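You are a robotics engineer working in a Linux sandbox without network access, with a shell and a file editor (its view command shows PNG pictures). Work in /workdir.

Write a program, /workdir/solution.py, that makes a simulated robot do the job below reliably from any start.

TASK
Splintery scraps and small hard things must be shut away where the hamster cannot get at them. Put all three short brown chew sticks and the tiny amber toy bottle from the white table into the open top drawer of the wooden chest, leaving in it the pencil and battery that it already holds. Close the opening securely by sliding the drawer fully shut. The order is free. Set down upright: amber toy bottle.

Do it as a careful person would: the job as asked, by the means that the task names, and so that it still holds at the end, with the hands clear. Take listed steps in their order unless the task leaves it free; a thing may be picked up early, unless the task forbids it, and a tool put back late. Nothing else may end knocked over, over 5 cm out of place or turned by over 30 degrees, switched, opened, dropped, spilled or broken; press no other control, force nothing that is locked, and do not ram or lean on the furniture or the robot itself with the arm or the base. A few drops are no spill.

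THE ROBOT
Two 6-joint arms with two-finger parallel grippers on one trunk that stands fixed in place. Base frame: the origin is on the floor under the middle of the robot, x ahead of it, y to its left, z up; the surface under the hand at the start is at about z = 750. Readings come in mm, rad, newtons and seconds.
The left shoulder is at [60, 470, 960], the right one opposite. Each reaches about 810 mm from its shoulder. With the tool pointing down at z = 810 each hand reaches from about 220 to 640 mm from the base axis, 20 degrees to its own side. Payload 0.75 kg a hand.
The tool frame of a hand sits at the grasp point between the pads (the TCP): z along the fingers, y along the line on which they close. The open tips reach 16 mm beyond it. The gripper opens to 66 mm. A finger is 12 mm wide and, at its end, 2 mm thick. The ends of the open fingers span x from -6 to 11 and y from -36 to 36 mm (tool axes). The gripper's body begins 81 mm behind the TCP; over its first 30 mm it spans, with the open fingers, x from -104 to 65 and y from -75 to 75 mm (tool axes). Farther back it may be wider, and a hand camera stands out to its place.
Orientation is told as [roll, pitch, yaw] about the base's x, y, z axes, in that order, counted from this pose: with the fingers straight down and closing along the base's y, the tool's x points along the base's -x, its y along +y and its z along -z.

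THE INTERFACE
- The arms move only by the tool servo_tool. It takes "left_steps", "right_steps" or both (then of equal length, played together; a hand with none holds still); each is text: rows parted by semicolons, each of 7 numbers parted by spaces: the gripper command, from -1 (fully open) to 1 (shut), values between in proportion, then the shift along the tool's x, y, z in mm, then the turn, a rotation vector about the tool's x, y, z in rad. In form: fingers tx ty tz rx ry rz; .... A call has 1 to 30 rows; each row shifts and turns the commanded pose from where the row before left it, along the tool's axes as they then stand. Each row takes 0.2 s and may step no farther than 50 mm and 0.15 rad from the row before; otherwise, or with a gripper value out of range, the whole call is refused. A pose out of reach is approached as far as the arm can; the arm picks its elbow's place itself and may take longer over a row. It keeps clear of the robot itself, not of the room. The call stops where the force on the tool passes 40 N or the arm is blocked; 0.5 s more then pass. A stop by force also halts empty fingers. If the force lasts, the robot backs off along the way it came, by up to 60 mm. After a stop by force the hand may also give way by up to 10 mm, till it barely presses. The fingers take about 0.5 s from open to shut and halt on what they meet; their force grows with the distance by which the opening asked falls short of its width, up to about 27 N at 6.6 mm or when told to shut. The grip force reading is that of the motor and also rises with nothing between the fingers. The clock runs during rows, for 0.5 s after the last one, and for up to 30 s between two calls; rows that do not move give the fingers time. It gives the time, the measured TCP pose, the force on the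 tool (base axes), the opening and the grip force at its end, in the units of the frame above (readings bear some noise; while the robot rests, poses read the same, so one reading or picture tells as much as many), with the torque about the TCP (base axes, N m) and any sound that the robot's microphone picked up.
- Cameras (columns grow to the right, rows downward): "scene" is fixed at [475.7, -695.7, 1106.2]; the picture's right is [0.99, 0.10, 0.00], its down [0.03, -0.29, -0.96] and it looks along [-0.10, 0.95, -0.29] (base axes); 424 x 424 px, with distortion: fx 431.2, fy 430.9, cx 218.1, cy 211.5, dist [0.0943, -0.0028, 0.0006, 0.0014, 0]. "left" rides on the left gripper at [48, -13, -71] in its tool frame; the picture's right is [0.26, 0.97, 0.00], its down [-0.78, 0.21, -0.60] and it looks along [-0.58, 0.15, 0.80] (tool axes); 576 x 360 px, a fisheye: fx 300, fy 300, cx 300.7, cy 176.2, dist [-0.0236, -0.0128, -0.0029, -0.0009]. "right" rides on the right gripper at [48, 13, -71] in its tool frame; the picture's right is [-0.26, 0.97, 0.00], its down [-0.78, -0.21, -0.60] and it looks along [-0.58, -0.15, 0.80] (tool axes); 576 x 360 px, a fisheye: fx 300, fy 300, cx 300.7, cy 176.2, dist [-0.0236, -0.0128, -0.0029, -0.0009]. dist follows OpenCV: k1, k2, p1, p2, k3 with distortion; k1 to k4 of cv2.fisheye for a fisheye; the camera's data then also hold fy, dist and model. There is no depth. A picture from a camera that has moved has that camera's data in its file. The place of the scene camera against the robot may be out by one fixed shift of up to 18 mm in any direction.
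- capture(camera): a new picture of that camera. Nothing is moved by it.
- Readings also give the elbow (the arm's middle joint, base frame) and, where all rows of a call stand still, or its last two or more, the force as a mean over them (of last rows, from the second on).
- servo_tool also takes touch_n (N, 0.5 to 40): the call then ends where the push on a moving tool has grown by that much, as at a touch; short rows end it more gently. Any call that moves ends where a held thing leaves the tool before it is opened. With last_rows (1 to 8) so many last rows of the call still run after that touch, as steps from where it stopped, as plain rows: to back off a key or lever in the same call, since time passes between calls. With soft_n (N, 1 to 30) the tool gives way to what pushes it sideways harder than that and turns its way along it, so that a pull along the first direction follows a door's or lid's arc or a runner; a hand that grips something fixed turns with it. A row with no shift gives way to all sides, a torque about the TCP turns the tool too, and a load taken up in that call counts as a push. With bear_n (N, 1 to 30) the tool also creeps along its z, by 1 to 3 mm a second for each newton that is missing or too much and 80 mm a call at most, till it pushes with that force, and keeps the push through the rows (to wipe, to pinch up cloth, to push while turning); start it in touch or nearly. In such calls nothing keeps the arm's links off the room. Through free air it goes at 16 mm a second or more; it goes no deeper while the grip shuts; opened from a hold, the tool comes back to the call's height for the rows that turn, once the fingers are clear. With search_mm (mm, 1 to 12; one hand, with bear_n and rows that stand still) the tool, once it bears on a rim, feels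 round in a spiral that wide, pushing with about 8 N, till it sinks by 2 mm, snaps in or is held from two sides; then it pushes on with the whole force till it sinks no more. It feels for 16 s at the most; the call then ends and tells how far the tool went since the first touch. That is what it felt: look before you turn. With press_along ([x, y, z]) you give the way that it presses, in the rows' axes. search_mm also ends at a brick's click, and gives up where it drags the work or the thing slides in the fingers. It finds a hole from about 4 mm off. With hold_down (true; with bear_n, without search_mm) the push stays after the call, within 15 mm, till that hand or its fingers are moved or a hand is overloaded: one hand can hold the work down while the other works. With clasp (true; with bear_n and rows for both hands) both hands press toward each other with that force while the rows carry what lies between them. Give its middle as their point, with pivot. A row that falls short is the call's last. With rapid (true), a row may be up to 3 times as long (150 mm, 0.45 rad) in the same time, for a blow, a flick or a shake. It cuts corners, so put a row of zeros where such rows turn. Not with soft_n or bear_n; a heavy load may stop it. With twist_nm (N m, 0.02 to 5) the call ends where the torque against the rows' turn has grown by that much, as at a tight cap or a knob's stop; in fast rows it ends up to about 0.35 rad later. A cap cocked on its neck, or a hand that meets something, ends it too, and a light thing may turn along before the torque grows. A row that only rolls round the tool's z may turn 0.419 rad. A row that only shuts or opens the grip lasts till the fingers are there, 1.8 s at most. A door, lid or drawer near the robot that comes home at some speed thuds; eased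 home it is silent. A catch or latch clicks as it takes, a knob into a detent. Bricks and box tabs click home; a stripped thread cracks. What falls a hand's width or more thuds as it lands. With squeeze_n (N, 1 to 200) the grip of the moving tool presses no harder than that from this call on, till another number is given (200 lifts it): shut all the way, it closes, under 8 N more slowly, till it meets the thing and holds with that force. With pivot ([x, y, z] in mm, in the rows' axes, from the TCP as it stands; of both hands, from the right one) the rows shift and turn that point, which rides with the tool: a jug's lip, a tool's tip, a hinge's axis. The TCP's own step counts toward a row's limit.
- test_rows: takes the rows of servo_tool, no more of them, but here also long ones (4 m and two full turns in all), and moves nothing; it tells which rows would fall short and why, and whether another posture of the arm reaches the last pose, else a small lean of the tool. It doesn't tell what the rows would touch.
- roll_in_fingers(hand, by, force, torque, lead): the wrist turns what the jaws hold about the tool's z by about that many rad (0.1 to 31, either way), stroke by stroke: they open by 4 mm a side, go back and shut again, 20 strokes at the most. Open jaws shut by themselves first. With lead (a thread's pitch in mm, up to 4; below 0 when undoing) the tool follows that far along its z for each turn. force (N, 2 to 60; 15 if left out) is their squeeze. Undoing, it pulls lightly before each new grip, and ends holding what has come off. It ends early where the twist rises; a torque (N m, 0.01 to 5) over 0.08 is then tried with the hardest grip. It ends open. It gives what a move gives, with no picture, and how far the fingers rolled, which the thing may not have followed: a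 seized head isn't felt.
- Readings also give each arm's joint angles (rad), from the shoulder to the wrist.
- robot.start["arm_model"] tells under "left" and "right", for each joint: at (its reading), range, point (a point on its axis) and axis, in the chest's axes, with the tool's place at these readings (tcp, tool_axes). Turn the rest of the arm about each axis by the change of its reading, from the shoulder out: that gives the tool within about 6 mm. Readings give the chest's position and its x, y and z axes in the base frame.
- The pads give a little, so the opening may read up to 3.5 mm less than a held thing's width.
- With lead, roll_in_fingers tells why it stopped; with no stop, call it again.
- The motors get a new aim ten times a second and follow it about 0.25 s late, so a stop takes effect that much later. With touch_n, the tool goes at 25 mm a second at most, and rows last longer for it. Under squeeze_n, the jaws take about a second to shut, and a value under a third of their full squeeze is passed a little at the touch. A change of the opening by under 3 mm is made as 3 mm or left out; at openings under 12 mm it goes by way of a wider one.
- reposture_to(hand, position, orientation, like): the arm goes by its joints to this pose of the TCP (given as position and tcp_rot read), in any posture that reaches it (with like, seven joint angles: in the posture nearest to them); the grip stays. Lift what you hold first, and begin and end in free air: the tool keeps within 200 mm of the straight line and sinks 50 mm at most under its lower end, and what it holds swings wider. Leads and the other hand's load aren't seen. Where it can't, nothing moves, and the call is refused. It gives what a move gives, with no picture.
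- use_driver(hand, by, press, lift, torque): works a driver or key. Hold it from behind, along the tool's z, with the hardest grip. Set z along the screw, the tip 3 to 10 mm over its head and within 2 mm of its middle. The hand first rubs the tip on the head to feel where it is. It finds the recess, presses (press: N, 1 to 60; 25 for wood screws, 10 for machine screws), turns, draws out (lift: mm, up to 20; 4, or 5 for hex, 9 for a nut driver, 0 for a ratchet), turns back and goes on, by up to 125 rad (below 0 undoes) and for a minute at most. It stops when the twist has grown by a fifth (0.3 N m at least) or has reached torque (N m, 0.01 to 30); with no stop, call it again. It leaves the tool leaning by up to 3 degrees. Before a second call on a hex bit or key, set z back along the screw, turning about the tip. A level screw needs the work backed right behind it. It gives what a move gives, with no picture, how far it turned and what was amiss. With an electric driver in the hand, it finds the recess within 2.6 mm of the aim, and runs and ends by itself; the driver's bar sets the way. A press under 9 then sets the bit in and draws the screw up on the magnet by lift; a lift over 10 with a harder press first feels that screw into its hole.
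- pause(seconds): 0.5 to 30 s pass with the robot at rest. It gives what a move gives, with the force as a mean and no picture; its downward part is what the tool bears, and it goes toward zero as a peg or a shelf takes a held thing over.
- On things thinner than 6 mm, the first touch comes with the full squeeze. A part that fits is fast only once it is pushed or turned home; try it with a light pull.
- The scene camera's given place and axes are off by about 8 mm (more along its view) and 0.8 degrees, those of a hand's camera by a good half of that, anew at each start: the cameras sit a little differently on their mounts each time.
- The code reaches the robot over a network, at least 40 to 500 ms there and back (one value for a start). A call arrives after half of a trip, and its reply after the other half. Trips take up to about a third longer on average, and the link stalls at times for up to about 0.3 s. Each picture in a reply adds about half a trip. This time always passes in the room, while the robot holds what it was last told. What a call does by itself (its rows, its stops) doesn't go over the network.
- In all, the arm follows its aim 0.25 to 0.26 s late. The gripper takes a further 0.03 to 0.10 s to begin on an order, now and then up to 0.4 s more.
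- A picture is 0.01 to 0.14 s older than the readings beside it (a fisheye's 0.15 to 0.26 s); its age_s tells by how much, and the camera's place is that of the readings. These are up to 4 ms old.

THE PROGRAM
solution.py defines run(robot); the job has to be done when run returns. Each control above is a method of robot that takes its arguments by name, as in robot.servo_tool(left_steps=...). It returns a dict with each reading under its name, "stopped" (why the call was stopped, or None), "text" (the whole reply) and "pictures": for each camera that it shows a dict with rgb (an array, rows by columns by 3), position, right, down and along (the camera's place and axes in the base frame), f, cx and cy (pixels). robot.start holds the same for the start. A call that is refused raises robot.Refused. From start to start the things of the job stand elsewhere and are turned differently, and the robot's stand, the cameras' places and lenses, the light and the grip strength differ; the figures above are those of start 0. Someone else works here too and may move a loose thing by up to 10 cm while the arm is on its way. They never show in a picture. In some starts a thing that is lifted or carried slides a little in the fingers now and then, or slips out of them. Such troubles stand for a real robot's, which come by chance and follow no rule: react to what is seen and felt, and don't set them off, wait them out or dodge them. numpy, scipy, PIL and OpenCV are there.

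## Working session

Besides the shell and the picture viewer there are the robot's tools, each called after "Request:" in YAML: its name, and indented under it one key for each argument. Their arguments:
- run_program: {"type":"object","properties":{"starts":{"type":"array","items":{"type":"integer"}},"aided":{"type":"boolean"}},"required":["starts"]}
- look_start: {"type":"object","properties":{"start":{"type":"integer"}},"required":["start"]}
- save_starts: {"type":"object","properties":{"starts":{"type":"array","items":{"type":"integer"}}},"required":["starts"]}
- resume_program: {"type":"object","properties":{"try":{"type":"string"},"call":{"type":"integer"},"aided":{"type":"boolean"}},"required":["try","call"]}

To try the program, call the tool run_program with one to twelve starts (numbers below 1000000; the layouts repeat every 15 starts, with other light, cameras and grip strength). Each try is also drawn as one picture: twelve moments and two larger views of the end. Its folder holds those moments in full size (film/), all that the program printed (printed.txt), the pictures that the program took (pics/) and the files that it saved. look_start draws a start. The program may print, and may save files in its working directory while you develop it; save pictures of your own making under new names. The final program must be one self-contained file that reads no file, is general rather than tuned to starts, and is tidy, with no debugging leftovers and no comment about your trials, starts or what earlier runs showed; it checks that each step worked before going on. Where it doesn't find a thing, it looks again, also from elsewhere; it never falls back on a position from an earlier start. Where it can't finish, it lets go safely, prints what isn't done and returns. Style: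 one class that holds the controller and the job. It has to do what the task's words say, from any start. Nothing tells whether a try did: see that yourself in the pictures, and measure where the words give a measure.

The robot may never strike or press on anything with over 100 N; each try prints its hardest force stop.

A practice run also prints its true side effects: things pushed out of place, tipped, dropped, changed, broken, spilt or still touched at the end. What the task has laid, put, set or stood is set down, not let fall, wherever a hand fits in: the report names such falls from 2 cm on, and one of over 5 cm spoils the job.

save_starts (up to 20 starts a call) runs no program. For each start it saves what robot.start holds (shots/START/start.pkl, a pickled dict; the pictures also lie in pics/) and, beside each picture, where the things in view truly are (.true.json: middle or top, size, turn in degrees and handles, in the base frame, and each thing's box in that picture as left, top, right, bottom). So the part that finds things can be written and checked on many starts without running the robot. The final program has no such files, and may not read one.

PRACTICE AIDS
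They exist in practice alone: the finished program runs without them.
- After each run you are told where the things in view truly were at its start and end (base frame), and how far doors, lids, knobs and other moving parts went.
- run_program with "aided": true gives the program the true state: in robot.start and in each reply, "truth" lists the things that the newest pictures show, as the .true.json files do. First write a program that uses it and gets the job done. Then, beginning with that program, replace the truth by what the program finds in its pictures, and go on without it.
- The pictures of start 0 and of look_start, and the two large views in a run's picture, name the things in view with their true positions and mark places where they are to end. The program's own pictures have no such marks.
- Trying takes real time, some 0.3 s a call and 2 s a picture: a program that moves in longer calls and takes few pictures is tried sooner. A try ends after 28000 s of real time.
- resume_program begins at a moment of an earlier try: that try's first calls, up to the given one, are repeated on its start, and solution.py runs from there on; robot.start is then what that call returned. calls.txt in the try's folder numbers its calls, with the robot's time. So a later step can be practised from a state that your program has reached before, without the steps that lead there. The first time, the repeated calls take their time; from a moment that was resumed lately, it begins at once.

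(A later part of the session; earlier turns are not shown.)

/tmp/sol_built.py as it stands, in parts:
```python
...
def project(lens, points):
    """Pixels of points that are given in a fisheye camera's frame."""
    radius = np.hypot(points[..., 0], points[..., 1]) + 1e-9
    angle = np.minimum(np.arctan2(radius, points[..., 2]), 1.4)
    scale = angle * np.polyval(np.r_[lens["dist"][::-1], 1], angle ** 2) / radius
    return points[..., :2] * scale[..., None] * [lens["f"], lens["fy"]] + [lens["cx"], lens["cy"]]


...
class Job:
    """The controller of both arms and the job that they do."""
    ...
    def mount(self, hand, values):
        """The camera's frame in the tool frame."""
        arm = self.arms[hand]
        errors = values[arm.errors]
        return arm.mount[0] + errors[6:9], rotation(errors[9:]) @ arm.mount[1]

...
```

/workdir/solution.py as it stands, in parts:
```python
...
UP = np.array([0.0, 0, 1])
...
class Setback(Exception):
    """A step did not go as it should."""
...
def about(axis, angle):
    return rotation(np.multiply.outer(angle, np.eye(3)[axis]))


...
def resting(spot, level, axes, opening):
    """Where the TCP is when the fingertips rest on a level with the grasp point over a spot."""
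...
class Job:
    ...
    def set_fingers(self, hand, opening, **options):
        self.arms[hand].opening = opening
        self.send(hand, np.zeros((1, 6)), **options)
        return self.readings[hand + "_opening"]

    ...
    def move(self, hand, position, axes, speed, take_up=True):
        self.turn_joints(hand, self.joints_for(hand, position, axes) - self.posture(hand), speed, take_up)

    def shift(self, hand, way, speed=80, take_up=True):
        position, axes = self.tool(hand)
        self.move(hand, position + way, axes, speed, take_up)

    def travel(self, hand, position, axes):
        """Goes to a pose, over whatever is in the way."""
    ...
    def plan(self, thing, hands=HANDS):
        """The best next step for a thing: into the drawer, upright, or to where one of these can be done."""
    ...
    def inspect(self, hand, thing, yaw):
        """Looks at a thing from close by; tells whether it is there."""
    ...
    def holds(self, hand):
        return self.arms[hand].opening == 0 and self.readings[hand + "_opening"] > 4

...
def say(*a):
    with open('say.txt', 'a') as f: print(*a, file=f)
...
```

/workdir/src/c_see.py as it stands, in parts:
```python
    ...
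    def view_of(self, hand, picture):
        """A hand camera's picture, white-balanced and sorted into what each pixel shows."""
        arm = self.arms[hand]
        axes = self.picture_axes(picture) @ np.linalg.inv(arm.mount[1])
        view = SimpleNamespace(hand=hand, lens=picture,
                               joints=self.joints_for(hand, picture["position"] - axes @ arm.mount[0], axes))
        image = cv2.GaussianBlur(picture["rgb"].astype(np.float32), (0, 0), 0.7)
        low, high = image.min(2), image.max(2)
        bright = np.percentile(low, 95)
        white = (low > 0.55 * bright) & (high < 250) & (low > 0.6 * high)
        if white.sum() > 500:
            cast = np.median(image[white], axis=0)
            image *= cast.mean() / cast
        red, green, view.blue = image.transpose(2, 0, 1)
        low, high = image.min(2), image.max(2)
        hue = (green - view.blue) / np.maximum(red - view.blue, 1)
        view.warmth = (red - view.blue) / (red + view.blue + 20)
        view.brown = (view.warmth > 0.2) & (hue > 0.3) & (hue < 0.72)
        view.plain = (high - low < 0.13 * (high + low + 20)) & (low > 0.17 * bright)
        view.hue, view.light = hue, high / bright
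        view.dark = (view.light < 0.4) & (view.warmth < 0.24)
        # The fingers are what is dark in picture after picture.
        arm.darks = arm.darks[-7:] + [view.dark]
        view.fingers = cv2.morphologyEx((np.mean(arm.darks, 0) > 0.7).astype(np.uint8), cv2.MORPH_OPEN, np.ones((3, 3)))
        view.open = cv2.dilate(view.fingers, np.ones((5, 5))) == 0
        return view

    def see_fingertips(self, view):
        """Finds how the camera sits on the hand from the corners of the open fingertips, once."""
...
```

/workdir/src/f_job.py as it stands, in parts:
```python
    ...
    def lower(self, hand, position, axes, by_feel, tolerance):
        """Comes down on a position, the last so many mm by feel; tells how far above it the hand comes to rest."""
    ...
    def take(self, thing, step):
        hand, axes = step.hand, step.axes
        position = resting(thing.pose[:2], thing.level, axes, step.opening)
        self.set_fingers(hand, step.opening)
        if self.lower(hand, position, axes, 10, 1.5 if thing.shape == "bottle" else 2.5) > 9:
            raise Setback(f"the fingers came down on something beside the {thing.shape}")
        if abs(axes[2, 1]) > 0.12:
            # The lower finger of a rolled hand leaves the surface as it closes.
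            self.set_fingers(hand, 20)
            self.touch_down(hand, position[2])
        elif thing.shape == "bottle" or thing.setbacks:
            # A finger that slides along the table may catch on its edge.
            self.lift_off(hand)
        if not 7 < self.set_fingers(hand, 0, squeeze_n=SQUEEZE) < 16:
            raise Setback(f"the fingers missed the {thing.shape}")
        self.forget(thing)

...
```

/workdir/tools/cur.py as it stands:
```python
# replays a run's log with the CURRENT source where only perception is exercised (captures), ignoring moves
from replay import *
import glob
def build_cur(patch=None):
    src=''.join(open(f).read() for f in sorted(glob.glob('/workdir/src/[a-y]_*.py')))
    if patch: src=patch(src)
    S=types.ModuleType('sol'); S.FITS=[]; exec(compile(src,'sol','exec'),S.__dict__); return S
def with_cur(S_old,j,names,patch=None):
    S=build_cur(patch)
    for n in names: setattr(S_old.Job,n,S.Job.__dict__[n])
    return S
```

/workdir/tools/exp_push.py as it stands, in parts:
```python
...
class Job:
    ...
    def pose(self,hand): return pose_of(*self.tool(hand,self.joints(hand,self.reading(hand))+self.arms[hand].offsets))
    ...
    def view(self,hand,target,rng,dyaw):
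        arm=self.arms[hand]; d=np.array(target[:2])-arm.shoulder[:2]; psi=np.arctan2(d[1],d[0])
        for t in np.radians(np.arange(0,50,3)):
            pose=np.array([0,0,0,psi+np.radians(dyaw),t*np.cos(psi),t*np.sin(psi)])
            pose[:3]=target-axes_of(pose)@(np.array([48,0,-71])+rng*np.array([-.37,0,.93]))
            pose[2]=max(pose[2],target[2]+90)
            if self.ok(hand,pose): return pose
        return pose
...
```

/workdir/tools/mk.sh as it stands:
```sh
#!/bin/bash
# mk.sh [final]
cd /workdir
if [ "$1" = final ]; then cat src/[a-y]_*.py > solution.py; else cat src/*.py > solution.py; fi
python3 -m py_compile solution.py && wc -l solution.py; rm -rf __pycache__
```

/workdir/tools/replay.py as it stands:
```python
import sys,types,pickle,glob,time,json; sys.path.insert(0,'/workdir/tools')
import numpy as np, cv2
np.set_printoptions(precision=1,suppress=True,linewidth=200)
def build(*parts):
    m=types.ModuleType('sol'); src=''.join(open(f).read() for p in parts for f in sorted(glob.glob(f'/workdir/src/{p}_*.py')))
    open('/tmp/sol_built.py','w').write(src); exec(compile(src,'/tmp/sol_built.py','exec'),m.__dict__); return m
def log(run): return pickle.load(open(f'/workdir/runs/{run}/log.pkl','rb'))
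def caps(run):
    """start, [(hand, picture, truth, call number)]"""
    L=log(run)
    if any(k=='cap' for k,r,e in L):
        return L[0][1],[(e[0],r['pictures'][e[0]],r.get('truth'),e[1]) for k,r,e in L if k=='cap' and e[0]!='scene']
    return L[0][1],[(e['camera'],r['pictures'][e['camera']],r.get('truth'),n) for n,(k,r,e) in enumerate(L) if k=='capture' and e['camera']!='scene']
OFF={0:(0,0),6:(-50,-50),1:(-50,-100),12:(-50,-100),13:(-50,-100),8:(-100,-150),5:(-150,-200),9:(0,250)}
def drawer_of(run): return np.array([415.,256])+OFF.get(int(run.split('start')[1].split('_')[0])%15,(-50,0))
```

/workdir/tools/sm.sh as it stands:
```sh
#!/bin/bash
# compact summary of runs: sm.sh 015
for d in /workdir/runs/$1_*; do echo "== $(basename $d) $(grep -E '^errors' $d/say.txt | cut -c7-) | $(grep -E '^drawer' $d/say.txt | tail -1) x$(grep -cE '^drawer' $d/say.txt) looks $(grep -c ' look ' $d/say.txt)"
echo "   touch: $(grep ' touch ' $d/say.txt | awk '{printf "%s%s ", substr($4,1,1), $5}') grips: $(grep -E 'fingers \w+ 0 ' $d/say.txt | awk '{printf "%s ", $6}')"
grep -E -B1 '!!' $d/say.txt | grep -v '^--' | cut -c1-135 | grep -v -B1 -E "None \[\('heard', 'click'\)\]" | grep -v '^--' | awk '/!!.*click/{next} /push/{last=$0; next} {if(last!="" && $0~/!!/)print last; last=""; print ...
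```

View /workdir/view/m.png

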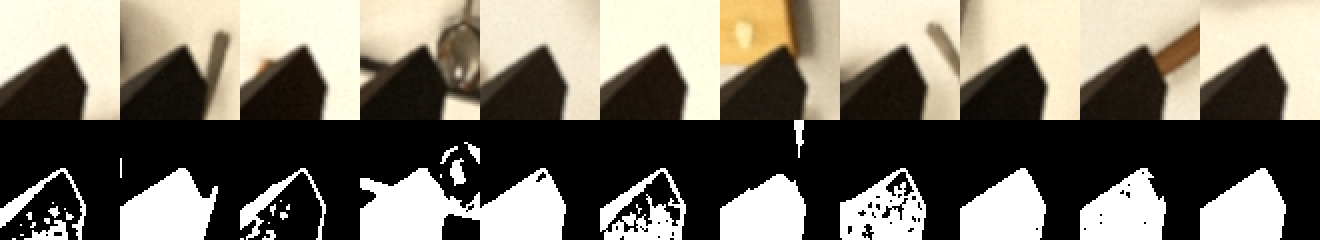

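```bash
cd /workdir; python3 - <<'EOF'
def sub(f,a,b,n=1):
    s=open(f).read(); assert s.count(a)>=1,(f,a); open(f,'w').write(s.replace(a,b) if n==0 else s.replace(a,b,n))
sub('src/c_see.py',"view.dark = (view.light < 0.4) & (view.warmth < 0.24)","view.dark = (view.light < 0.18) | ((view.light < 0.4) & (view.warmth < 0.24))")
sub('src/f_job.py','''        if self.lower(hand, position, axes, 10, 1.5 if thing.shape == "bottle" else 2.5) > 9:''','''        if self.lower(hand, position, axes, 10, 1.5 if thing.shape == "bottle" else 2.5) > 9 + 2 * thing.setbacks:''')
EOF
cd tools; cat > t26.py <<'EOF'
# when are the tips seen, with the current source?
from cur import *
import os
S=build_cur()
for d in sorted(glob.glob('/workdir/runs/01[56]_*')):
    L=log(os.path.basename(d)); j=S.Job(types.SimpleNamespace(start=L[0][1])); out={}
    cnt={'left':0,'right':0}
    for n,(k,r,e) in enumerate(L[:140]):
        if k=='capture':
            h=e['camera']; cnt[h]+=1
            if not j.arms[h].tips_seen:
                v=j.view_of(h,r['pictures'][h]); j.see_fingertips(v)
                if j.arms[h].tips_seen:
                    sh,tu=j.mount(h,j.estimate[0]); out[h]=(cnt[h],S.project(v.lens,(S.TIP_CORNERS-sh)@tu).round().ravel())
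    print(os.path.basename(d),out)
EOF
python3 t26.py
```

```text
015_start16 {'left': (2, array([203.,  93., 405., 142.])), 'right': (1, array([205., 138., 413.,  89.]))}
015_start19 {'left': (2, array([197.,  93., 400., 142.])), 'right': (1, array([214., 147., 404., 102.]))}
015_start20 {'left': (2, array([183.,  77., 391., 126.])), 'right': (1, array([213., 143., 406.,  97.]))}
015_start21 {'left': (2, array([203., 100., 414., 151.])), 'right': (1, array([189., 150., 375., 105.]))}
015_start22 {'left': (2, array([207., 110., 388., 153.])), 'right': (1, array([192., 147., 389.,  99.]))}
015_start23 {'left': (2, array([202., 102., 398., 148.])), 'right': (1, array([198., 139., 398.,  91.]))}
016_start60 {'left': (2, array([201.,  86., 395., 133.])), 'right': (1, array([200., 149., 415.,  97.]))}
016_start61 {'left': (2, array([209.,  99., 401., 146.])), 'right': (1, array([207., 135., 416.,  85.]))}
016_start68 {'left': (2, array([211., 100., 397., 145.])), 'right': (1, array([206., 142., 393.,  96.]))}
016_start70 {'left': (1, array([205.,  91., 390., 135.])), 'right': (1, array([200., 155., 380., 112.]))}
016_start73 {'left': (2, array([199., 113., 394., 158.])), 'right': (1, array([207., 143., 395.,  98.]))}
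016_start74 {'left': (2, array([214.,  98., 394., 140.])), 'right': (1, array([201., 148., 386., 102.]))}
```

```bash
cd /workdir; mkdir -p exps; cat > exps/disturb.py <<'EOF'

# ---- disturbance experiments (dev only) ----
def sweep_bottle(j, height=27):
    t = [t for t in j.things if t.shape == 'bottle' and t.level == 'table'][0]
    step = j.plan(t); hand = step.hand
    j.inspect(hand, t, step.yaw); step = j.plan(t, [hand])
    j.set_fingers(hand, 0)
    a = step.axes; p = resting(t.pose[:2], 'table', a, 0.0) + height * UP; side = a[:, 1] * [1, 1, 0]
    if side[1] > 0: side = -side
    j.travel(hand, p - 30 * side + 50 * UP, a); j.move(hand, p - 30 * side, a, 60); j.move(hand, p - 30 * side, a, 60)
    j.move(hand, p + 12 * side, a, 40); j.shift(hand, 70 * UP); j.set_fingers(hand, 36)
    say('EXP swept')
def drop(j, hand):
    j.set_fingers(hand, 40); j.set_fingers(hand, 0); say('EXP dropped'); raise Setback('experiment: slipped')
_survey, _lower = Job.survey, Job.lower
def survey(j):
    _survey(j)
    j.todo = list(EXP[int(abs(j.robot.start['left_position'][0]) * 10) % len(EXP)]); say('EXP', j.todo)
    if 'sweep' in j.todo: sweep_bottle(j)
def lower(j, hand, position, axes, by_feel, tol):
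    if j.holds(hand):
        kind = 'bottle' if not any(t.kind == 'bottle' for t in j.things) else 'stick'
        level = 'drawer' if position[2] > 785 else 'table'
        if 'drop ' + kind in j.todo and kind == 'stick':
            j.todo.remove('drop stick'); drop(j, hand)
        if 'drop ' + kind + ' ' + level in j.todo:
            j.todo.remove('drop ' + kind + ' ' + level); j.travel(hand, position + 60 * UP, axes @ about(1, 0.5)); drop(j, hand)
    return _lower(j, hand, position, axes, by_feel, tol)
Job.survey, Job.lower = survey, lower
EOF
cat > tools/mkexp.sh <<'EOF'
#!/bin/bash
cd /workdir; tools/mk.sh; echo "EXP = $1" >> solution.py; cat exps/disturb.py >> solution.py; python3 -m py_compile solution.py; rm -rf __pycache__
EOF
chmod +x tools/mkexp.sh; tools/mkexp.sh "[['sweep', 'drop stick']]"
```

```text
1244 solution.py
```

Request:
run_program:
  starts: [0,5,9]
  aided: true

```text
start 0: the program ran to its end; ended at 815 s after 510 calls; force stops 0; side effects: none; picture: runs/017_start0/film.png
truly, at the start (base frame, mm): chew stick middle [430.0, -114.0, 755.0], turned 6.0 degrees; top right craft chest drawer inside top [623.0, 256.0, 790.0], turned -90.0 degrees; chew stick middle [577.0, -101.0, 755.0], turned 4.0 degrees; chew stick middle [567.0, -25.0, 755.0], turned 152.0 degrees; amber toy bottle middle [483.0, -168.0, 766.0], turned -9.0 degrees; top right craft chest drawer middle [569.0, 256.0, 805.0], slid to 340.0 (shut 0.0, open 343.0); pencil middle [594.0, 259.0, 794.0], turned -73.0 degrees; aa battery middle [695.0, 244.0, 797.0], turned -70.0 degrees; feed bowl middle [610.0, -260.0, 767.0], turned -90.0 degrees; teaspoon middle [630.0, -170.0, 757.0], turned 5.0 degrees; bamboo feeding tongs middle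 [621.0, -340.0, 754.0], turned -90.0 degrees; tongs arm middle [622.0, -329.0, 754.0], turned to -0.0 degrees (shut 0.0, open 8.0)
truly, at the end (base frame, mm): chew stick middle [859.0, 336.0, 796.0], turned -60.0 degrees; chew stick middle [856.0, 276.0, 796.0], turned -30.0 degrees; amber toy bottle middle [879.0, 193.0, 807.0], turned -35.0 degrees; top right craft chest drawer middle [909.0, 256.0, 805.0], slid to 0.0 (shut 0.0, open 343.0); carrot cube middle [577.0, -482.0, 767.0], turned 73.0 degrees; apple piece middle [573.0, -403.0, 767.0], turned 72.0 degrees; food pellet middle [575.0, -530.0, 768.0], turned -87.0 degrees; apple piece middle [608.0, -462.0, 767.0], turned -84.0 degrees; broccoli floret middle [608.0, -539.0, 768.0], turned -59.0 degrees; food pellet middle [616.0, -507.0, 768.0], turned -34.0 degrees; wooden board middle [615.0, -470.0, 756.0], turned -88.0 degrees; bamboo feeding tongs middle [621.0, -340.0, 754.0], turned -90.0 degrees; carrot mini sushi middle [585.0, -654.0, 765.0], turned -56.0 degrees; food pellet middle [654.0, -476.0, 768.0], turned 71.0 degrees
truly, parts that move: top right craft chest drawer slides from 0 (shut) to 343 (open) mm: 340 at the start, -0 to 340 on the way, 0 at the end; tongs arm turns from 0 (shut) to 8 (open) degrees: -0 at the start, -0 to -0 on the way, -0 at the end; kitchen scale tare button slides from 0 (shut) to 2 (open) mm: -0 at the start, -0 to -0 on the way, -0 at the end; second right craft chest drawer slides from 0 (shut) to 343 (open) mm: 0 at the start, 0 to 0 on the way, 0 at the end; third right craft chest drawer slides from 0 (shut) to 343 (open) mm: 0 at the start, 0 to 0 on the way, 0 at the end; top left craft chest drawer slides from 0 (shut) to 343 (open) mm: 0 at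 the start, 0 to 0 on the way, 0 at the end; desk lamp switch slides from 0 (shut) to 2 (open) mm: -0 at the start, -0 to -0 on the way, -0 at the end; second left craft chest drawer slides from 0 (shut) to 343 (open) mm: 0 at the start, 0 to 0 on the way, 0 at the end
Setback: experiment: slipped
Done: everything is in the drawer, and it is shut.

start 5: the program ran to its end; ended at 589 s after 386 calls; force stops 0; side effects: none; picture: runs/017_start5/film.png
truly, at the start (base frame, mm): chew stick middle [266.0, -300.0, 755.0], turned 78.0 degrees; top right craft chest drawer inside top [473.0, 56.0, 790.0], turned -90.0 degrees; chew stick middle [377.0, -275.0, 755.0], turned -121.0 degrees; chew stick middle [595.0, -282.0, 755.0], turned 175.0 degrees; amber toy bottle middle [336.0, -389.0, 766.0], turned 80.0 degrees; top right craft chest drawer middle [419.0, 56.0, 805.0], slid to 340.0 (shut 0.0, open 343.0); pencil middle [444.0, 59.0, 794.0], turned -73.0 degrees; aa battery middle [545.0, 44.0, 797.0], turned -70.0 degrees; feed bowl middle [460.0, -460.0, 767.0], turned -90.0 degrees; teaspoon middle [480.0, -370.0, 757.0], turned 5.0 degrees; bamboo feeding tongs middle [471.0, -540.0, 754.0], turned -90.0 degrees; tongs arm middle [472.0, -529.0, 754.0], turned to -0.0 degrees (shut 0.0, open 8.0); kitchen scale tare button middle [574.0, -455.0, 769.0], slid to -0.0 (shut 0.0, open 2.0); apple piece middle [423.0, -603.0, 767.0], turned 72.0 degrees; pumpkin seed middle [421.0, -638.0, 763.0], turned -54.0 degrees; kitchen scale middle [660.0, -400.0, 759.0], turned -90.0 degrees
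truly, at the end (base frame, mm): chew stick middle [696.0, 19.0, 796.0], turned 103.0 degrees; chew stick middle [719.0, 57.0, 796.0], turned -77.0 degrees; chew stick middle [835.0, 75.0, 796.0], turned -121.0 degrees; amber toy bottle middle [734.0, -24.0, 807.0], turned 99.0 degrees; top right craft chest drawer middle [759.0, 56.0, 805.0], slid to 0.0 (shut 0.0, open 343.0); feed bowl middle [460.0, -460.0, 767.0], turned -90.0 degrees; apple piece middle [423.0, -603.0, 767.0], turned 72.0 degrees; bamboo feeding tongs middle [471.0, -540.0, 754.0], turned -90.0 degrees; tongs arm middle [472.0, -529.0, 754.0], turned to -0.0 degrees (shut 0.0, open 8.0); pumpkin seed middle [421.0, -638.0, 763.0], turned -54.0 degrees; teaspoon middle [480.0, -370.0, 757.0], turned 5.0 degrees; apple piece middle [458.0, -662.0, 767.0], turned -84.0 degrees; carrot cube middle [506.0, -636.0, 768.0], turned -55.0 degrees; wooden board middle [465.0, -670.0, 756.0], turned -88.0 degrees; kitchen scale tare button middle [574.0, -455.0, 769.0], slid to -0.0 (shut 0.0, open 2.0); food pellet middle [504.0, -676.0, 768.0], turned 71.0 degrees
truly, parts that move: top right craft chest drawer slides from 0 (shut) to 343 (open) mm: 340 at the start, 0 to 340.1 on the way, 0 at the end; tongs arm turns from 0 (shut) to 8 (open) degrees: -0 at the start, -0 to -0 on the way, -0 at the end; kitchen scale tare button slides from 0 (shut) to 2 (open) mm: -0 at the start, -0 to -0 on the way, -0 at the end; second right craft chest drawer slides from 0 (shut) to 343 (open) mm: 0 at the start, 0 to 0 on the way, 0 at the end; desk lamp switch slides from 0 (shut) to 2 (open) mm: -0 at the start, -0 to -0 on the way, -0 at the end; third right craft chest drawer slides from 0 (shut) to 343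 (open) mm: 0 at the start, 0 to 0 on the way, 0 at the end; top left craft chest drawer slides from 0 (shut) to 343 (open) mm: 0 at the start, 0 to 0 on the way, 0 at the end; second left craft chest drawer slides from 0 (shut) to 343 (open) mm: 0 at the start, 0 to 0 on the way, 0 at the end
Setback: experiment: slipped
Done: everything is in the drawer, and it is shut.

start 9: the program ran to its end; ended at 496 s after 357 calls; force stops 0; side effects: none; picture: runs/017_start9/film.png
truly, at the start (base frame, mm): chew stick middle [306.0, 131.0, 755.0], turned 8.0 degrees; top right craft chest drawer inside top [623.0, 506.0, 790.0], turned -90.0 degrees; chew stick middle [479.0, 114.0, 755.0], turned 3.0 degrees; chew stick middle [536.0, 162.0, 755.0], turned -21.0 degrees; amber toy bottle middle [442.0, 35.0, 766.0], turned -116.0 degrees; top right craft chest drawer middle [569.0, 506.0, 805.0], slid to 340.0 (shut 0.0, open 343.0); feed bowl middle [610.0, -10.0, 767.0], turned -90.0 degrees; apple piece middle [573.0, -153.0, 767.0], turned 72.0 degrees; bamboo feeding tongs middle [621.0, -90.0, 754.0], turned -90.0 degrees; pencil middle [594.0, 509.0, 794.0], turned -73.0 degrees; tongs arm middle [622.0, -79.0, 754.0], turned to -0.0 degrees (shut 0.0, open 8.0); teaspoon middle [630.0, 80.0, 757.0], turned 5.0 degrees; carrot cube middle [577.0, -232.0, 767.0], turned 73.0 degrees; apple piece middle [608.0, -212.0, 767.0], turned -84.0 degrees; wooden board middle [615.0, -220.0, 756.0], turned -88.0 degrees
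truly, at the end (base frame, mm): chew stick middle [877.0, 484.0, 796.0], turned -29.0 degrees; chew stick middle [858.0, 561.0, 796.0], turned 150.0 degrees; amber toy bottle middle [878.0, 401.0, 807.0], turned -19.0 degrees; top right craft chest drawer middle [909.0, 506.0, 805.0], slid to -0.0 (shut 0.0, open 343.0); mini sushi roll middle [582.0, -468.0, 765.0], turned -69.0 degrees; egg mini sushi middle [582.0, -436.0, 765.0], turned -105.0 degrees; carrot cube middle [584.0, -503.0, 765.0], turned -93.0 degrees; carrot mini sushi middle [585.0, -404.0, 765.0], turned -56.0 degrees; mini sushi roll middle [612.0, -481.0, 765.0], turned -114.0 degrees; egg mini sushi middle [613.0, -449.0, 765.0], turned -96.0 degrees; carrot mini sushi middle [610.0, -417.0, 765.0], turned -101.0 degrees; carrot cube middle [612.0, -510.0, 765.0], turned -109.0 degrees; food tray middle [612.0, -458.0, 761.0], turned -90.0 degrees; cucumber slice middle [637.0, -470.0, 762.0], turned -111.0 degrees; broccoli floret middle [642.0, -440.0, 766.0], turned -89.0 degrees; cucumber slice middle [640.0, -406.0, 762.0], turned -103.0 degrees
truly, parts that move: top right craft chest drawer slides from 0 (shut) to 343 (open) mm: 340 at the start, -0 to 340 on the way, -0 at the end; tongs arm turns from 0 (shut) to 8 (open) degrees: -0 at the start, -0 to -0 on the way, -0 at the end; kitchen scale tare button slides from 0 (shut) to 2 (open) mm: -0 at the start, -0 to -0 on the way, -0 at the end; second right craft chest drawer slides from 0 (shut) to 343 (open) mm: 0 at the start, 0 to 0 on the way, 0 at the end; third right craft chest drawer slides from 0 (shut) to 343 (open) mm: 0 at the start, 0 to 0 on the way, 0 at the end; top left craft chest drawer slides from 0 (shut)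 to 343 (open) mm: 0 at the start, 0 to 0 on the way, 0 at the end; desk lamp switch slides from 0 (shut) to 2 (open) mm: -0 at the start, -0 to -0 on the way, -0 at the end
Setback: experiment: slipped
Done: everything is in the drawer, and it is shut.
```

```bash
cd /workdir; tools/sm.sh 017; for s in 0 5 9; do grep -v '   \.' runs/017_start$s/say.txt | sed -n '/EXP swept/,/EXP dropped/p' | cut -c1-150; grep -v '   \.' runs/017_start$s/say.txt | grep -A7 'EXP dropped' | tail -6| cut -c1-150; echo; done
```

```text
== 017_start0  [-0.2  0.1  0.   1.7 -0.5 -1.8] [ 1.5  0.2  0.2 -4.  -1.7 -1. ] [True, True] | drawer [418. 258.] 0.0 341.0 0.55 x3 looks 38
   touch: r0.7 r8.3 r0.8 r7.2 l3.4 l1.2 r1.7 r3.4 r4.5 l3.8 l1.1 r1.9 r3.9 l3.4 l1.3 r2.0 r3.6 l3.2 l2.6  grips: 0.0 11.5 11.5 11.3 10.1 0.0 10.1 10.1 10.1 10.1 10.1 10.1 0.0 
SETBACK experiment: slipped
#507 t808 stroke [49.5 34. ] True left 1.7 [-0.0] F [-30.6, 4.0, 16.5]
== 017_start5  [-0.2  0.1 -0.1  1.8  0.   0.2] [ 0.5  0.1 -0.3 -0.6 -2.3  2.1] [True, True] | drawer [268.  58.] 0.5 343.0 0.49 x3 looks 32
   touch: r3.3 r7.6 r1.8 r3.1 r1.3 r1.2 r0.1 r2.6 r0.9 r1.2 r0.8  grips: 0.0 11.2 11.5 10.2 0.0 10.2 10.2 10.2 0.0 
SETBACK experiment: slipped
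#383 t581 stroke [52.1 34. ] True left 3.8 [-0.0] F [-27.6, 5.8, 16.8]
== 017_start9  [-0.   0.1 -0.4 -1.  -0.5 -1.3] [ 0.3 -0.  -0.1 -1.8  0.9  0.6] [True, True] | drawer [422. 500.] 0.0 345.0 0.45 x3 looks 32
   touch: r3.3 r5.2 l2.3 l5.0 l0.6 l1.3 l2.4 l2.1 l2.6 l0.7 l2.9  grips: 0.0 11.2 11.4 10.2 0.0 10.2 10.1 10.2 0.0 
SETBACK experiment: slipped
#354 t490 stroke [47. 34.] True left 10.2 [-0.0] F [-28.1, 0.1, 17.2]
EXP swept
plan bottle table [ 488.  -168.5] right>table pitch 0 skew 49 roll 0 cost 4.0 [320. -40.] 60.0
#59 t119 look right [ 418. -188.  907.] st11[5.7 0.3] ft1[ 4.6 -1.1] / 4
plan fallen bottle table [ 499.6 -185.1] right>table pitch 45 skew -9 roll 0 cost 5.0 [ 320. -280.] -135.0
#62 t126 look right [ 509. -256.  914.] st9[ 4.1 -0.1] ft2[ 4.2 -0.1] / 4
plan fallen bottle table [ 499.2 -184.1] right>table pitch 45 skew -9 roll 0 cost 5.0 [ 360. -320.] -150.0
#73 t143 touch right 0.7 err [-0.9  0.8  0.6] F [-13.0, -5.6, 7.5]
#74 t145 fingers right 0 11.5 12.0
#88 t165 touch right 8.3 err [0.4 1.3 8.1] F [-8.9, -3.1, 10.9]
#94 t172 look right [ 288. -334.  911.] bt2[ 4.7 -1.7] / 4
plan bottle table [ 357.7 -319.7] right>table pitch 0 skew 0 roll 0 cost 4.0 [320. -40.] -120.0
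#97 t178 look right [ 285. -334.  910.] bt3[ 4.6 -1.6] / 4
plan bottle table [ 357.6 -319.6] right>table pitch 0 skew 0 roll 0 cost 4.0 [320. -40.] -120.0
#108 t193 touch right 0.8 err [-0.3  0.3  0.7] F [-1.0, -0.8, 11.3]
#119 t206 fingers right 0 11.5 13.5
#135 t225 touch right 7.2 err [1.5 3.2 7.4] F [-2.2, -3.6, 4.2]
#141 t232 look right [263. -86. 910.] st10[4.3 0.1] bt2[4.2 0.2] / 4
plan bottle table [320.2 -37.8] left>drawer pitch 5 skew 59 roll 0 cost 0.9 [540. 200.] 330.0
#146 t247 look left [261.  12. 915.] st11[4.5 0.6] bt3[3.8 1.3] / 4
plan bottle table [319.8 -36.7] left>drawer pitch 5 skew 59 roll 0 cost 0.9 [540. 200.] 330.0
#157 t262 touch left 3.4 err [-0.3  0.4  3.4] F [3.5, -2.9, 10.8]
#170 t277 fingers left 0 11.3 15.9
#186 t298 touch left 1.2 err [ 0.7 -3.3  1.2] F [5.0, -2.7, 9.1]
#193 t307 look left [463. 215. 958.] bd2[2.1 4. ] / 4
plan stick table [ 434.5 -113.3] right>table pitch 0 skew 0 roll 0 cost 4.8 [340. -40.] 0.0
#197 t318 look right [360. -88. 903.] st12[4.2 0.5] st12[5.6 1.1] / 4
plan stick table [ 434.2 -113.5] right>table pitch 0 skew 0 roll 0 cost 4.8 [340. -40.] 0.0
#207 t332 touch right 1.7 err [-0.5 -0.4  1.6] F [-6.1, -5.5, 9.1]
#208 t334 fingers right 0 10.1 14.5
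#211 t340 fingers right 0 0.0 11.9
EXP dropped
#216 t347 look right [ 388. -204. 1001.] st1[5.1 0.6] st9[5.5 1.8] st13[5.7 1.1] / 4
plan stick table [572.5 -23.2] right>table pitch 35 skew 22 roll 10 cost 11.8 [340. -40.] -180.0
#219 t354 look right [447. -23. 914.] st10[5.4 1.7] / 4
plan stick table [572.4 -23.3] right>table pitch 35 skew 22 roll 10 cost 11.8 [340. -40.] -180.0
#229 t369 touch right 3.4 err [2.4 3.3 3.3] F [-12.3, -11.0, 6.8]
#230 t370 fingers right 20 20.5 0.0

EXP swept
plan bottle table [ 345.7 -387.6] right>drawer pitch 5 skew 49 roll 0 cost 1.1 [400. -20.] 75.0
#63 t120 look right [ 281. -375.  907.] ft1[9.7 1.9] / 4
plan fallen bottle table [ 351.7 -406.1] right>table pitch -35 skew -9 roll 0 cost 6.2 [ 520. -280.] 285.0
#66 t127 look right [ 368. -340.  909.] ft2[9.4 2.8] / 4
plan fallen bottle table [ 351.4 -405.2] right>table pitch -35 skew -9 roll 0 cost 6.2 [ 520. -280.] 285.0
#76 t142 touch right 3.3 err [2.3 1.3 3.2] F [-9.4, -2.3, 12.7]
#77 t144 fingers right 0 11.2 13.9
#92 t164 touch right 7.6 err [1.6 0.3 7.6] F [-13.4, -8.4, 15.4]
#100 t175 look right [ 525. -212.  915.] st11[8.2 2.6] bt2[8.  3.3] / 4
plan bottle table [ 521.  -280.7] right>drawer pitch 5 skew -80 roll 0 cost 1.1 [400. -20.] 75.0
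#103 t183 look right [ 455. -286.  905.] st3[9.5 4.6] bt3[8.1 3.3] / 4
plan bottle table [ 521.1 -280.7] right>drawer pitch 5 skew -80 roll 0 cost 1.1 [400. -20.] 75.0
#114 t198 touch right 1.8 err [-1.5 -0.5  1.7] F [-13.7, -5.4, 10.5]
#126 t212 fingers right 0 11.5 13.6
#140 t229 touch right 3.1 err [ 1.2 -1.   2.9] F [-2.1, -2.6, 7.0]
#147 t237 look right [364. -57. 956.] bd2[6.3 2.6] / 4
plan stick table [ 273.4 -298.6] right>drawer pitch 10 skew -7 roll 0 cost 5.2 [380.  40.] 0.0
#151 t246 look right [ 255. -343.  907.] st8[7.5 1.5] / 4
plan stick table [ 273.5 -298.5] right>drawer pitch 20 skew 7 roll 5 cost 4.4 [360.  40.] 120.0
#163 t263 touch right 1.3 err [-1.   0.   1.2] F [-4.3, -3.6, 14.6]
#164 t266 fingers right 0 10.2 15.8
#167 t271 fingers right 0 0.0 14.0
EXP dropped
#172 t278 look right [ 232. -374. 1000.] st1[6.8 1.1] st12[7.3 2.8] / 4
plan stick table [ 384.3 -272.2] right>drawer pitch 20 skew 0 roll 0 cost 3.4 [360.  40.] 120.0
#175 t284 look right [ 334. -315.  904.] st13[7.9 2.9] / 4
plan stick table [ 384.9 -272.1] right>drawer pitch 20 skew 0 roll 0 cost 3.4 [380.  60.] 105.0
#185 t299 touch right 1.2 err [ 1.1 -1.   1. ] F [-1.6, -1.0, 7.1]
#186 t301 fingers right 0 10.2 16.3

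EXP swept
plan bottle table [442.2  30.8] left>drawer pitch 5 skew -80 roll 0 cost 1.0 [540. 460.] -180.0
#61 t105 look left [372.  78. 911.] st10[ 1.1 -4.6] st8[ 1.9 -5. ] ft1[ 0.2 -3.8] / 4
plan fallen bottle table [432.2  16.2] right>table pitch -35 skew 9 roll 0 cost 5.1 [540.  40.] 45.0
#65 t118 look right [425.  58. 908.] ft2[ 1.  -2.9] / 4
plan fallen bottle table [433.   17.1] right>table pitch -35 skew 9 roll 0 cost 5.1 [540.  40.] 45.0
#76 t132 touch right 3.3 err [3.1 3.4 3.3] F [-9.2, -10.5, 7.6]
#77 t134 fingers right 0 11.2 14.2
#93 t153 touch right 5.2 err [3.4 3.2 5.4] F [-2.5, -2.7, 3.6]
#100 t160 look right [420. -46. 916.] bt2[ 0.5 -5.4] / 4
plan bottle table [543.5  43.6] left>drawer pitch 25 skew -90 roll 0 cost 2.4 [540. 400.] 75.0
#104 t173 look left [460. 101. 901.] bt3[ 0.7 -4.6] / 4
plan bottle table [543.7  44.4] left>drawer pitch 25 skew -90 roll 0 cost 2.4 [540. 400.] 75.0
#114 t185 touch left 2.3 err [-1.9  1.5  2.2] F [-12.3, 10.1, 6.2]
#118 t189 fingers left 0 11.4 14.3
#134 t207 touch left 5.0 err [ 2.2 -0.9  5.1] F [-12.8, -0.3, 5.0]
#142 t215 look left [540. 465. 954.] bd2[ 3.  -5.3] / 4
plan stick table [307.6 128.3] left>drawer pitch 0 skew 0 roll 0 cost 5.0 [540. 480.] 330.0
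#147 t225 look left [246. 103. 912.] st3[ 1.1 -2.4] st11[ 1.4 -3.9] / 4
plan stick table [307.1 128.6] left>drawer pitch 0 skew 0 roll 0 cost 1.0 [540. 480.] 330.0
#158 t239 touch left 0.6 err [1.9 0.7 0.6] F [-1.7, 1.9, 11.1]
#159 t241 fingers left 0 10.2 15.3
#162 t246 fingers left 0 0.0 11.6
EXP dropped
#167 t251 look left [ 376.  123. 1003.] st12[ 1.4 -4. ] st9[ 2.2 -4.5] / 3
#170 t255 look left [ 257.  174. 1000.] st1[ 0.7 -2.6] st13[ 1.3 -3.8] st10[ 2.  -4.3] / 4
plan stick table [480.3 110.2] left>drawer pitch 0 skew 0 roll 0 cost 1.0 [540. 480.] 330.0
#173 t261 look left [416.  93. 913.] st14[ 0.6 -2.9] / 4
plan stick table [479.6 111.1] left>drawer pitch 0 skew 0 roll 0 cost 1.0 [540. 480.] 330.0
#183 t273 touch left 1.3 err [-0.3  0.9  1.3] F [-10.8, 7.6, 9.6]
```

```bash
cd /workdir; tools/mkexp.sh "[['drop bottle drawer']]"
```

```text
1244 solution.py
```

Request:
run_program:
  starts: [2,8,12]
  aided: true

```text
start 2: the program ran to its end; ended at 982 s after 656 calls; force stops 0; side effects: toy bottle was dropped, not set down; amber toy bottle was let fall 6 cm into its place; picture: runs/018_start2/film.png
truly, at the start (base frame, mm): chew stick middle [334.0, -120.0, 755.0], turned -123.0 degrees; top right craft chest drawer inside top [573.0, 256.0, 790.0], turned -90.0 degrees; chew stick middle [507.0, -82.0, 755.0], turned 130.0 degrees; chew stick middle [624.0, -64.0, 755.0], turned 129.0 degrees; amber toy bottle middle [378.0, -111.0, 766.0], turned -147.0 degrees; top right craft chest drawer middle [519.0, 256.0, 805.0], slid to 340.0 (shut 0.0, open 343.0); pencil middle [544.0, 259.0, 794.0], turned -73.0 degrees; aa battery middle [645.0, 244.0, 797.0], turned -70.0 degrees; feed bowl middle [560.0, -260.0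, 767.0], turned -90.0 degrees; teaspoon middle [580.0, -170.0, 757.0], turned 5.0 degrees
truly, at the end (base frame, mm): chew stick middle [822.0, 197.0, 796.0], turned 150.0 degrees; chew stick middle [921.0, 333.0, 796.0], turned -120.0 degrees; chew stick middle [802.0, 334.0, 796.0], turned 135.0 degrees; amber toy bottle middle [820.0, 274.0, 807.0], turned -30.0 degrees; top right craft chest drawer middle [859.0, 256.0, 805.0], slid to -0.0 (shut 0.0, open 343.0); pumpkin seed middle [520.0, -438.0, 763.0], turned -54.0 degrees; carrot cube middle [527.0, -482.0, 767.0], turned 73.0 degrees; food pellet middle [525.0, -530.0, 768.0], turned -87.0 degrees; apple piece middle [523.0, -403.0, 767.0], turned 72.0 degrees; apple piece middle [558.0, -462.0, 767.0], turned -84.0 degrees; food pellet middle [566.0, -507.0, 768.0], turned -34.0 degrees; broccoli floret middle [558.0, -539.0, 768.0], turned -59.0 degrees; wooden board middle [565.0, -470.0, 756.0], turned -88.0 degrees; bamboo feeding tongs middle [571.0, -340.0, 754.0], turned -90.0 degrees; carrot mini sushi middle [535.0, -654.0, 765.0], turned -56.0 degrees; food pellet middle [604.0, -477.0, 768.0], turned 71.0 degrees
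truly, parts that move: top right craft chest drawer slides from 0 (shut) to 343 (open) mm: 340 at the start, -0 to 340 on the way, -0 at the end; tongs arm turns from 0 (shut) to 8 (open) degrees: -0 at the start, -0 to -0 on the way, -0 at the end; kitchen scale tare button slides from 0 (shut) to 2 (open) mm: -0 at the start, -0 to -0 on the way, -0 at the end; second right craft chest drawer slides from 0 (shut) to 343 (open) mm: 0 at the start, 0 to 0 on the way, 0 at the end; third right craft chest drawer slides from 0 (shut) to 343 (open) mm: 0 at the start, 0 to 0 on the way, 0 at the end; top left craft chest drawer slides from 0 (shut) to 343 (open) mm: 0 at the start, 0 to 0 on the way, 0 at the end; second left craft chest drawer slides from 0 (shut) to 343 (open) mm: 0 at the start, 0 to 0 on the way, 0 at the end
Setback: experiment: slipped
Done: everything is in the drawer, and it is shut.

start 8: the program ran to its end; ended at 512 s after 397 calls; force stops 0; side effects: none; picture: runs/018_start8/film.png
truly, at the start (base frame, mm): chew stick middle [446.0, -236.0, 755.0], turned -91.0 degrees; top right craft chest drawer inside top [523.0, 106.0, 790.0], turned -90.0 degrees; chew stick middle [342.0, -301.0, 755.0], turned -58.0 degrees; chew stick middle [621.0, -196.0, 755.0], turned -44.0 degrees; amber toy bottle middle [439.0, -309.0, 766.0], turned 80.0 degrees; top right craft chest drawer middle [469.0, 106.0, 805.0], slid to 340.0 (shut 0.0, open 343.0); pencil middle [494.0, 109.0, 794.0], turned -73.0 degrees; feed bowl middle [510.0, -410.0, 767.0], turned -90.0 degrees; aa battery middle [595.0, 94.0, 797.0], turned -70.0 degrees; teaspoon middle [530.0, -320.0, 757.0], turned 5.0 degrees; bamboo feeding tongs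 middle [521.0, -490.0, 754.0], turned -90.0 degrees; tongs arm middle [522.0, -479.0, 754.0], turned to -0.0 degrees (shut 0.0, open 8.0); kitchen scale tare button middle [624.0, -405.0, 769.0], slid to -0.0 (shut 0.0, open 2.0); pumpkin seed middle [470.0, -588.0, 763.0], turned -54.0 degrees; carrot cube middle [477.0, -632.0, 767.0], turned 73.0 degrees; wooden board middle [515.0, -620.0, 756.0], turned -88.0 degrees
truly, at the end (base frame, mm): chew stick middle [797.0, 66.0, 796.0], turned -105.0 degrees; chew stick middle [756.0, 183.0, 796.0], turned 136.0 degrees; chew stick middle [754.0, 63.0, 796.0], turned 61.0 degrees; amber toy bottle middle [756.0, 4.0, 807.0], turned 96.0 degrees; top right craft chest drawer middle [809.0, 106.0, 805.0], slid to 0.0 (shut 0.0, open 343.0); apple piece middle [473.0, -553.0, 767.0], turned 72.0 degrees; pumpkin seed middle [470.0, -588.0, 763.0], turned -54.0 degrees; bamboo feeding tongs middle [521.0, -490.0, 754.0], turned -90.0 degrees; feed bowl middle [510.0, -410.0, 767.0], turned -90.0 degrees; tongs arm middle [522.0, -479.0, 754.0], turned to -0.0 degrees (shut 0.0, open 8.0); carrot cube middle [477.0, -632.0, 767.0], turned 73.0 degrees; apple piece middle [508.0, -612.0, 767.0], turned -84.0 degrees; wooden board middle [515.0, -620.0, 756.0], turned -88.0 degrees; carrot cube middle [556.0, -586.0, 768.0], turned -55.0 degrees; food pellet middle [516.0, -657.0, 768.0], turned -34.0 degrees; food pellet middle [554.0, -627.0, 768.0], turned 71.0 degrees
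truly, parts that move: top right craft chest drawer slides from 0 (shut) to 343 (open) mm: 340 at the start, -0 to 340 on the way, 0 at the end; tongs arm turns from 0 (shut) to 8 (open) degrees: -0 at the start, -0 to -0 on the way, -0 at the end; kitchen scale tare button slides from 0 (shut) to 2 (open) mm: -0 at the start, -0 to -0 on the way, -0 at the end; second right craft chest drawer slides from 0 (shut) to 343 (open) mm: 0 at the start, 0 to 0 on the way, 0 at the end; third right craft chest drawer slides from 0 (shut) to 343 (open) mm: 0 at the start, 0 to 0 on the way, 0 at the end; top left craft chest drawer slides from 0 (shut) to 343 (open) mm: 0 at the start, 0 to 0 on the way, 0 at the end; desk lamp switch slides from 0 (shut) to 2 (open) mm: -0 at the start, -0 to -0 on the way, -0 at the end; second left craft chest drawer slides from 0 (shut) to 343 (open) mm: 0 at the start, 0 to 0 on the way, 0 at the end
Setback: the right hand did not get where it was sent
Done: everything is in the drawer, and it is shut.

start 12: the program ran to its end; ended at 766 s after 582 calls; force stops 1, the hardest at 48 N; side effects: none; picture: runs/018_start12/film.png
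truly, at the start (base frame, mm): chew stick middle [259.0, -174.0, 755.0], turned -59.0 degrees; top right craft chest drawer inside top [573.0, 156.0, 790.0], turned -90.0 degrees; chew stick middle [465.0, -216.0, 755.0], turned -64.0 degrees; chew stick middle [600.0, -116.0, 755.0], turned -4.0 degrees; amber toy bottle middle [303.0, -122.0, 766.0], turned -55.0 degrees; top right craft chest drawer middle [519.0, 156.0, 805.0], slid to 340.0 (shut 0.0, open 343.0); teaspoon middle [580.0, -270.0, 757.0], turned 5.0 degrees; feed bowl middle [560.0, -360.0, 767.0], turned -90.0 degrees; pencil middle [544.0, 159.0, 794.0], turned -73.0 degrees; bamboo feeding tongs middle [571.0, -440.0, 754.0], turned -90.0 degrees; tongs arm middle [572.0, -429.0, 754.0], turned to -0.0 degrees (shut 0.0, open 8.0); kitchen scale tare button middle [674.0, -355.0, 769.0], slid to -0.0 (shut 0.0, open 2.0); apple piece middle [523.0, -503.0, 767.0], turned 72.0 degrees; aa battery middle [645.0, 144.0, 797.0], turned -70.0 degrees; pumpkin seed middle [573.0, -511.0, 763.0], turned -7.0 degrees; pumpkin seed middle [520.0, -538.0, 763.0], turned -54.0 degrees
truly, at the end (base frame, mm): chew stick middle [802.0, 138.0, 796.0], turned -136.0 degrees; chew stick middle [798.0, 197.0, 796.0], turned -136.0 degrees; chew stick middle [942.0, 194.0, 796.0], turned 164.0 degrees; amber toy bottle middle [821.0, 59.0, 807.0], turned -114.0 degrees; top right craft chest drawer middle [859.0, 156.0, 805.0], slid to 0.0 (shut 0.0, open 343.0); apple piece middle [523.0, -503.0, 767.0], turned 72.0 degrees; carrot cube middle [527.0, -582.0, 767.0], turned 73.0 degrees; bamboo feeding tongs middle [571.0, -440.0, 754.0], turned -90.0 degrees; apple piece middle [558.0, -562.0, 767.0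], turned -84.0 degrees; food pellet middle [525.0, -630.0, 768.0], turned -87.0 degrees; feed bowl middle [560.0, -360.0, 767.0], turned -90.0 degrees; tongs arm middle [572.0, -429.0, 754.0], turned to -0.0 degrees (shut 0.0, open 8.0); wooden board middle [565.0, -570.0, 756.0], turned -88.0 degrees; food pellet middle [566.0, -607.0, 768.0], turned -34.0 degrees; broccoli floret middle [558.0, -639.0, 768.0], turned -59.0 degrees; carrot cube middle [606.0, -536.0, 768.0], turned -55.0 degrees
truly, parts that move: top right craft chest drawer slides from 0 (shut) to 343 (open) mm: 340 at the start, -0 to 340 on the way, 0 at the end; tongs arm turns from 0 (shut) to 8 (open) degrees: -0 at the start, -0 to -0 on the way, -0 at the end; kitchen scale tare button slides from 0 (shut) to 2 (open) mm: -0 at the start, -0 to -0 on the way, -0 at the end; second right craft chest drawer slides from 0 (shut) to 343 (open) mm: 0 at the start, 0 to 0 on the way, 0 at the end; third right craft chest drawer slides from 0 (shut) to 343 (open) mm: 0 at the start, 0 to 0 on the way, 0 at the end; desk lamp switch slides from 0 (shut) to 2 (open) mm: -0 at the start, -0 to -0 on the way, -0 at the end; top left craft chest drawer slides from 0 (shut) to 343 (open) mm: 0 at the start, 0 to 0 on the way, 0 at the end; second left craft chest drawer slides from 0 (shut) to 343 (open) mm: 0 at the start, 0 to 0 on the way, 0 at the end
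Setback: experiment: slipped
Done: everything is in the drawer, and it is shut.
```

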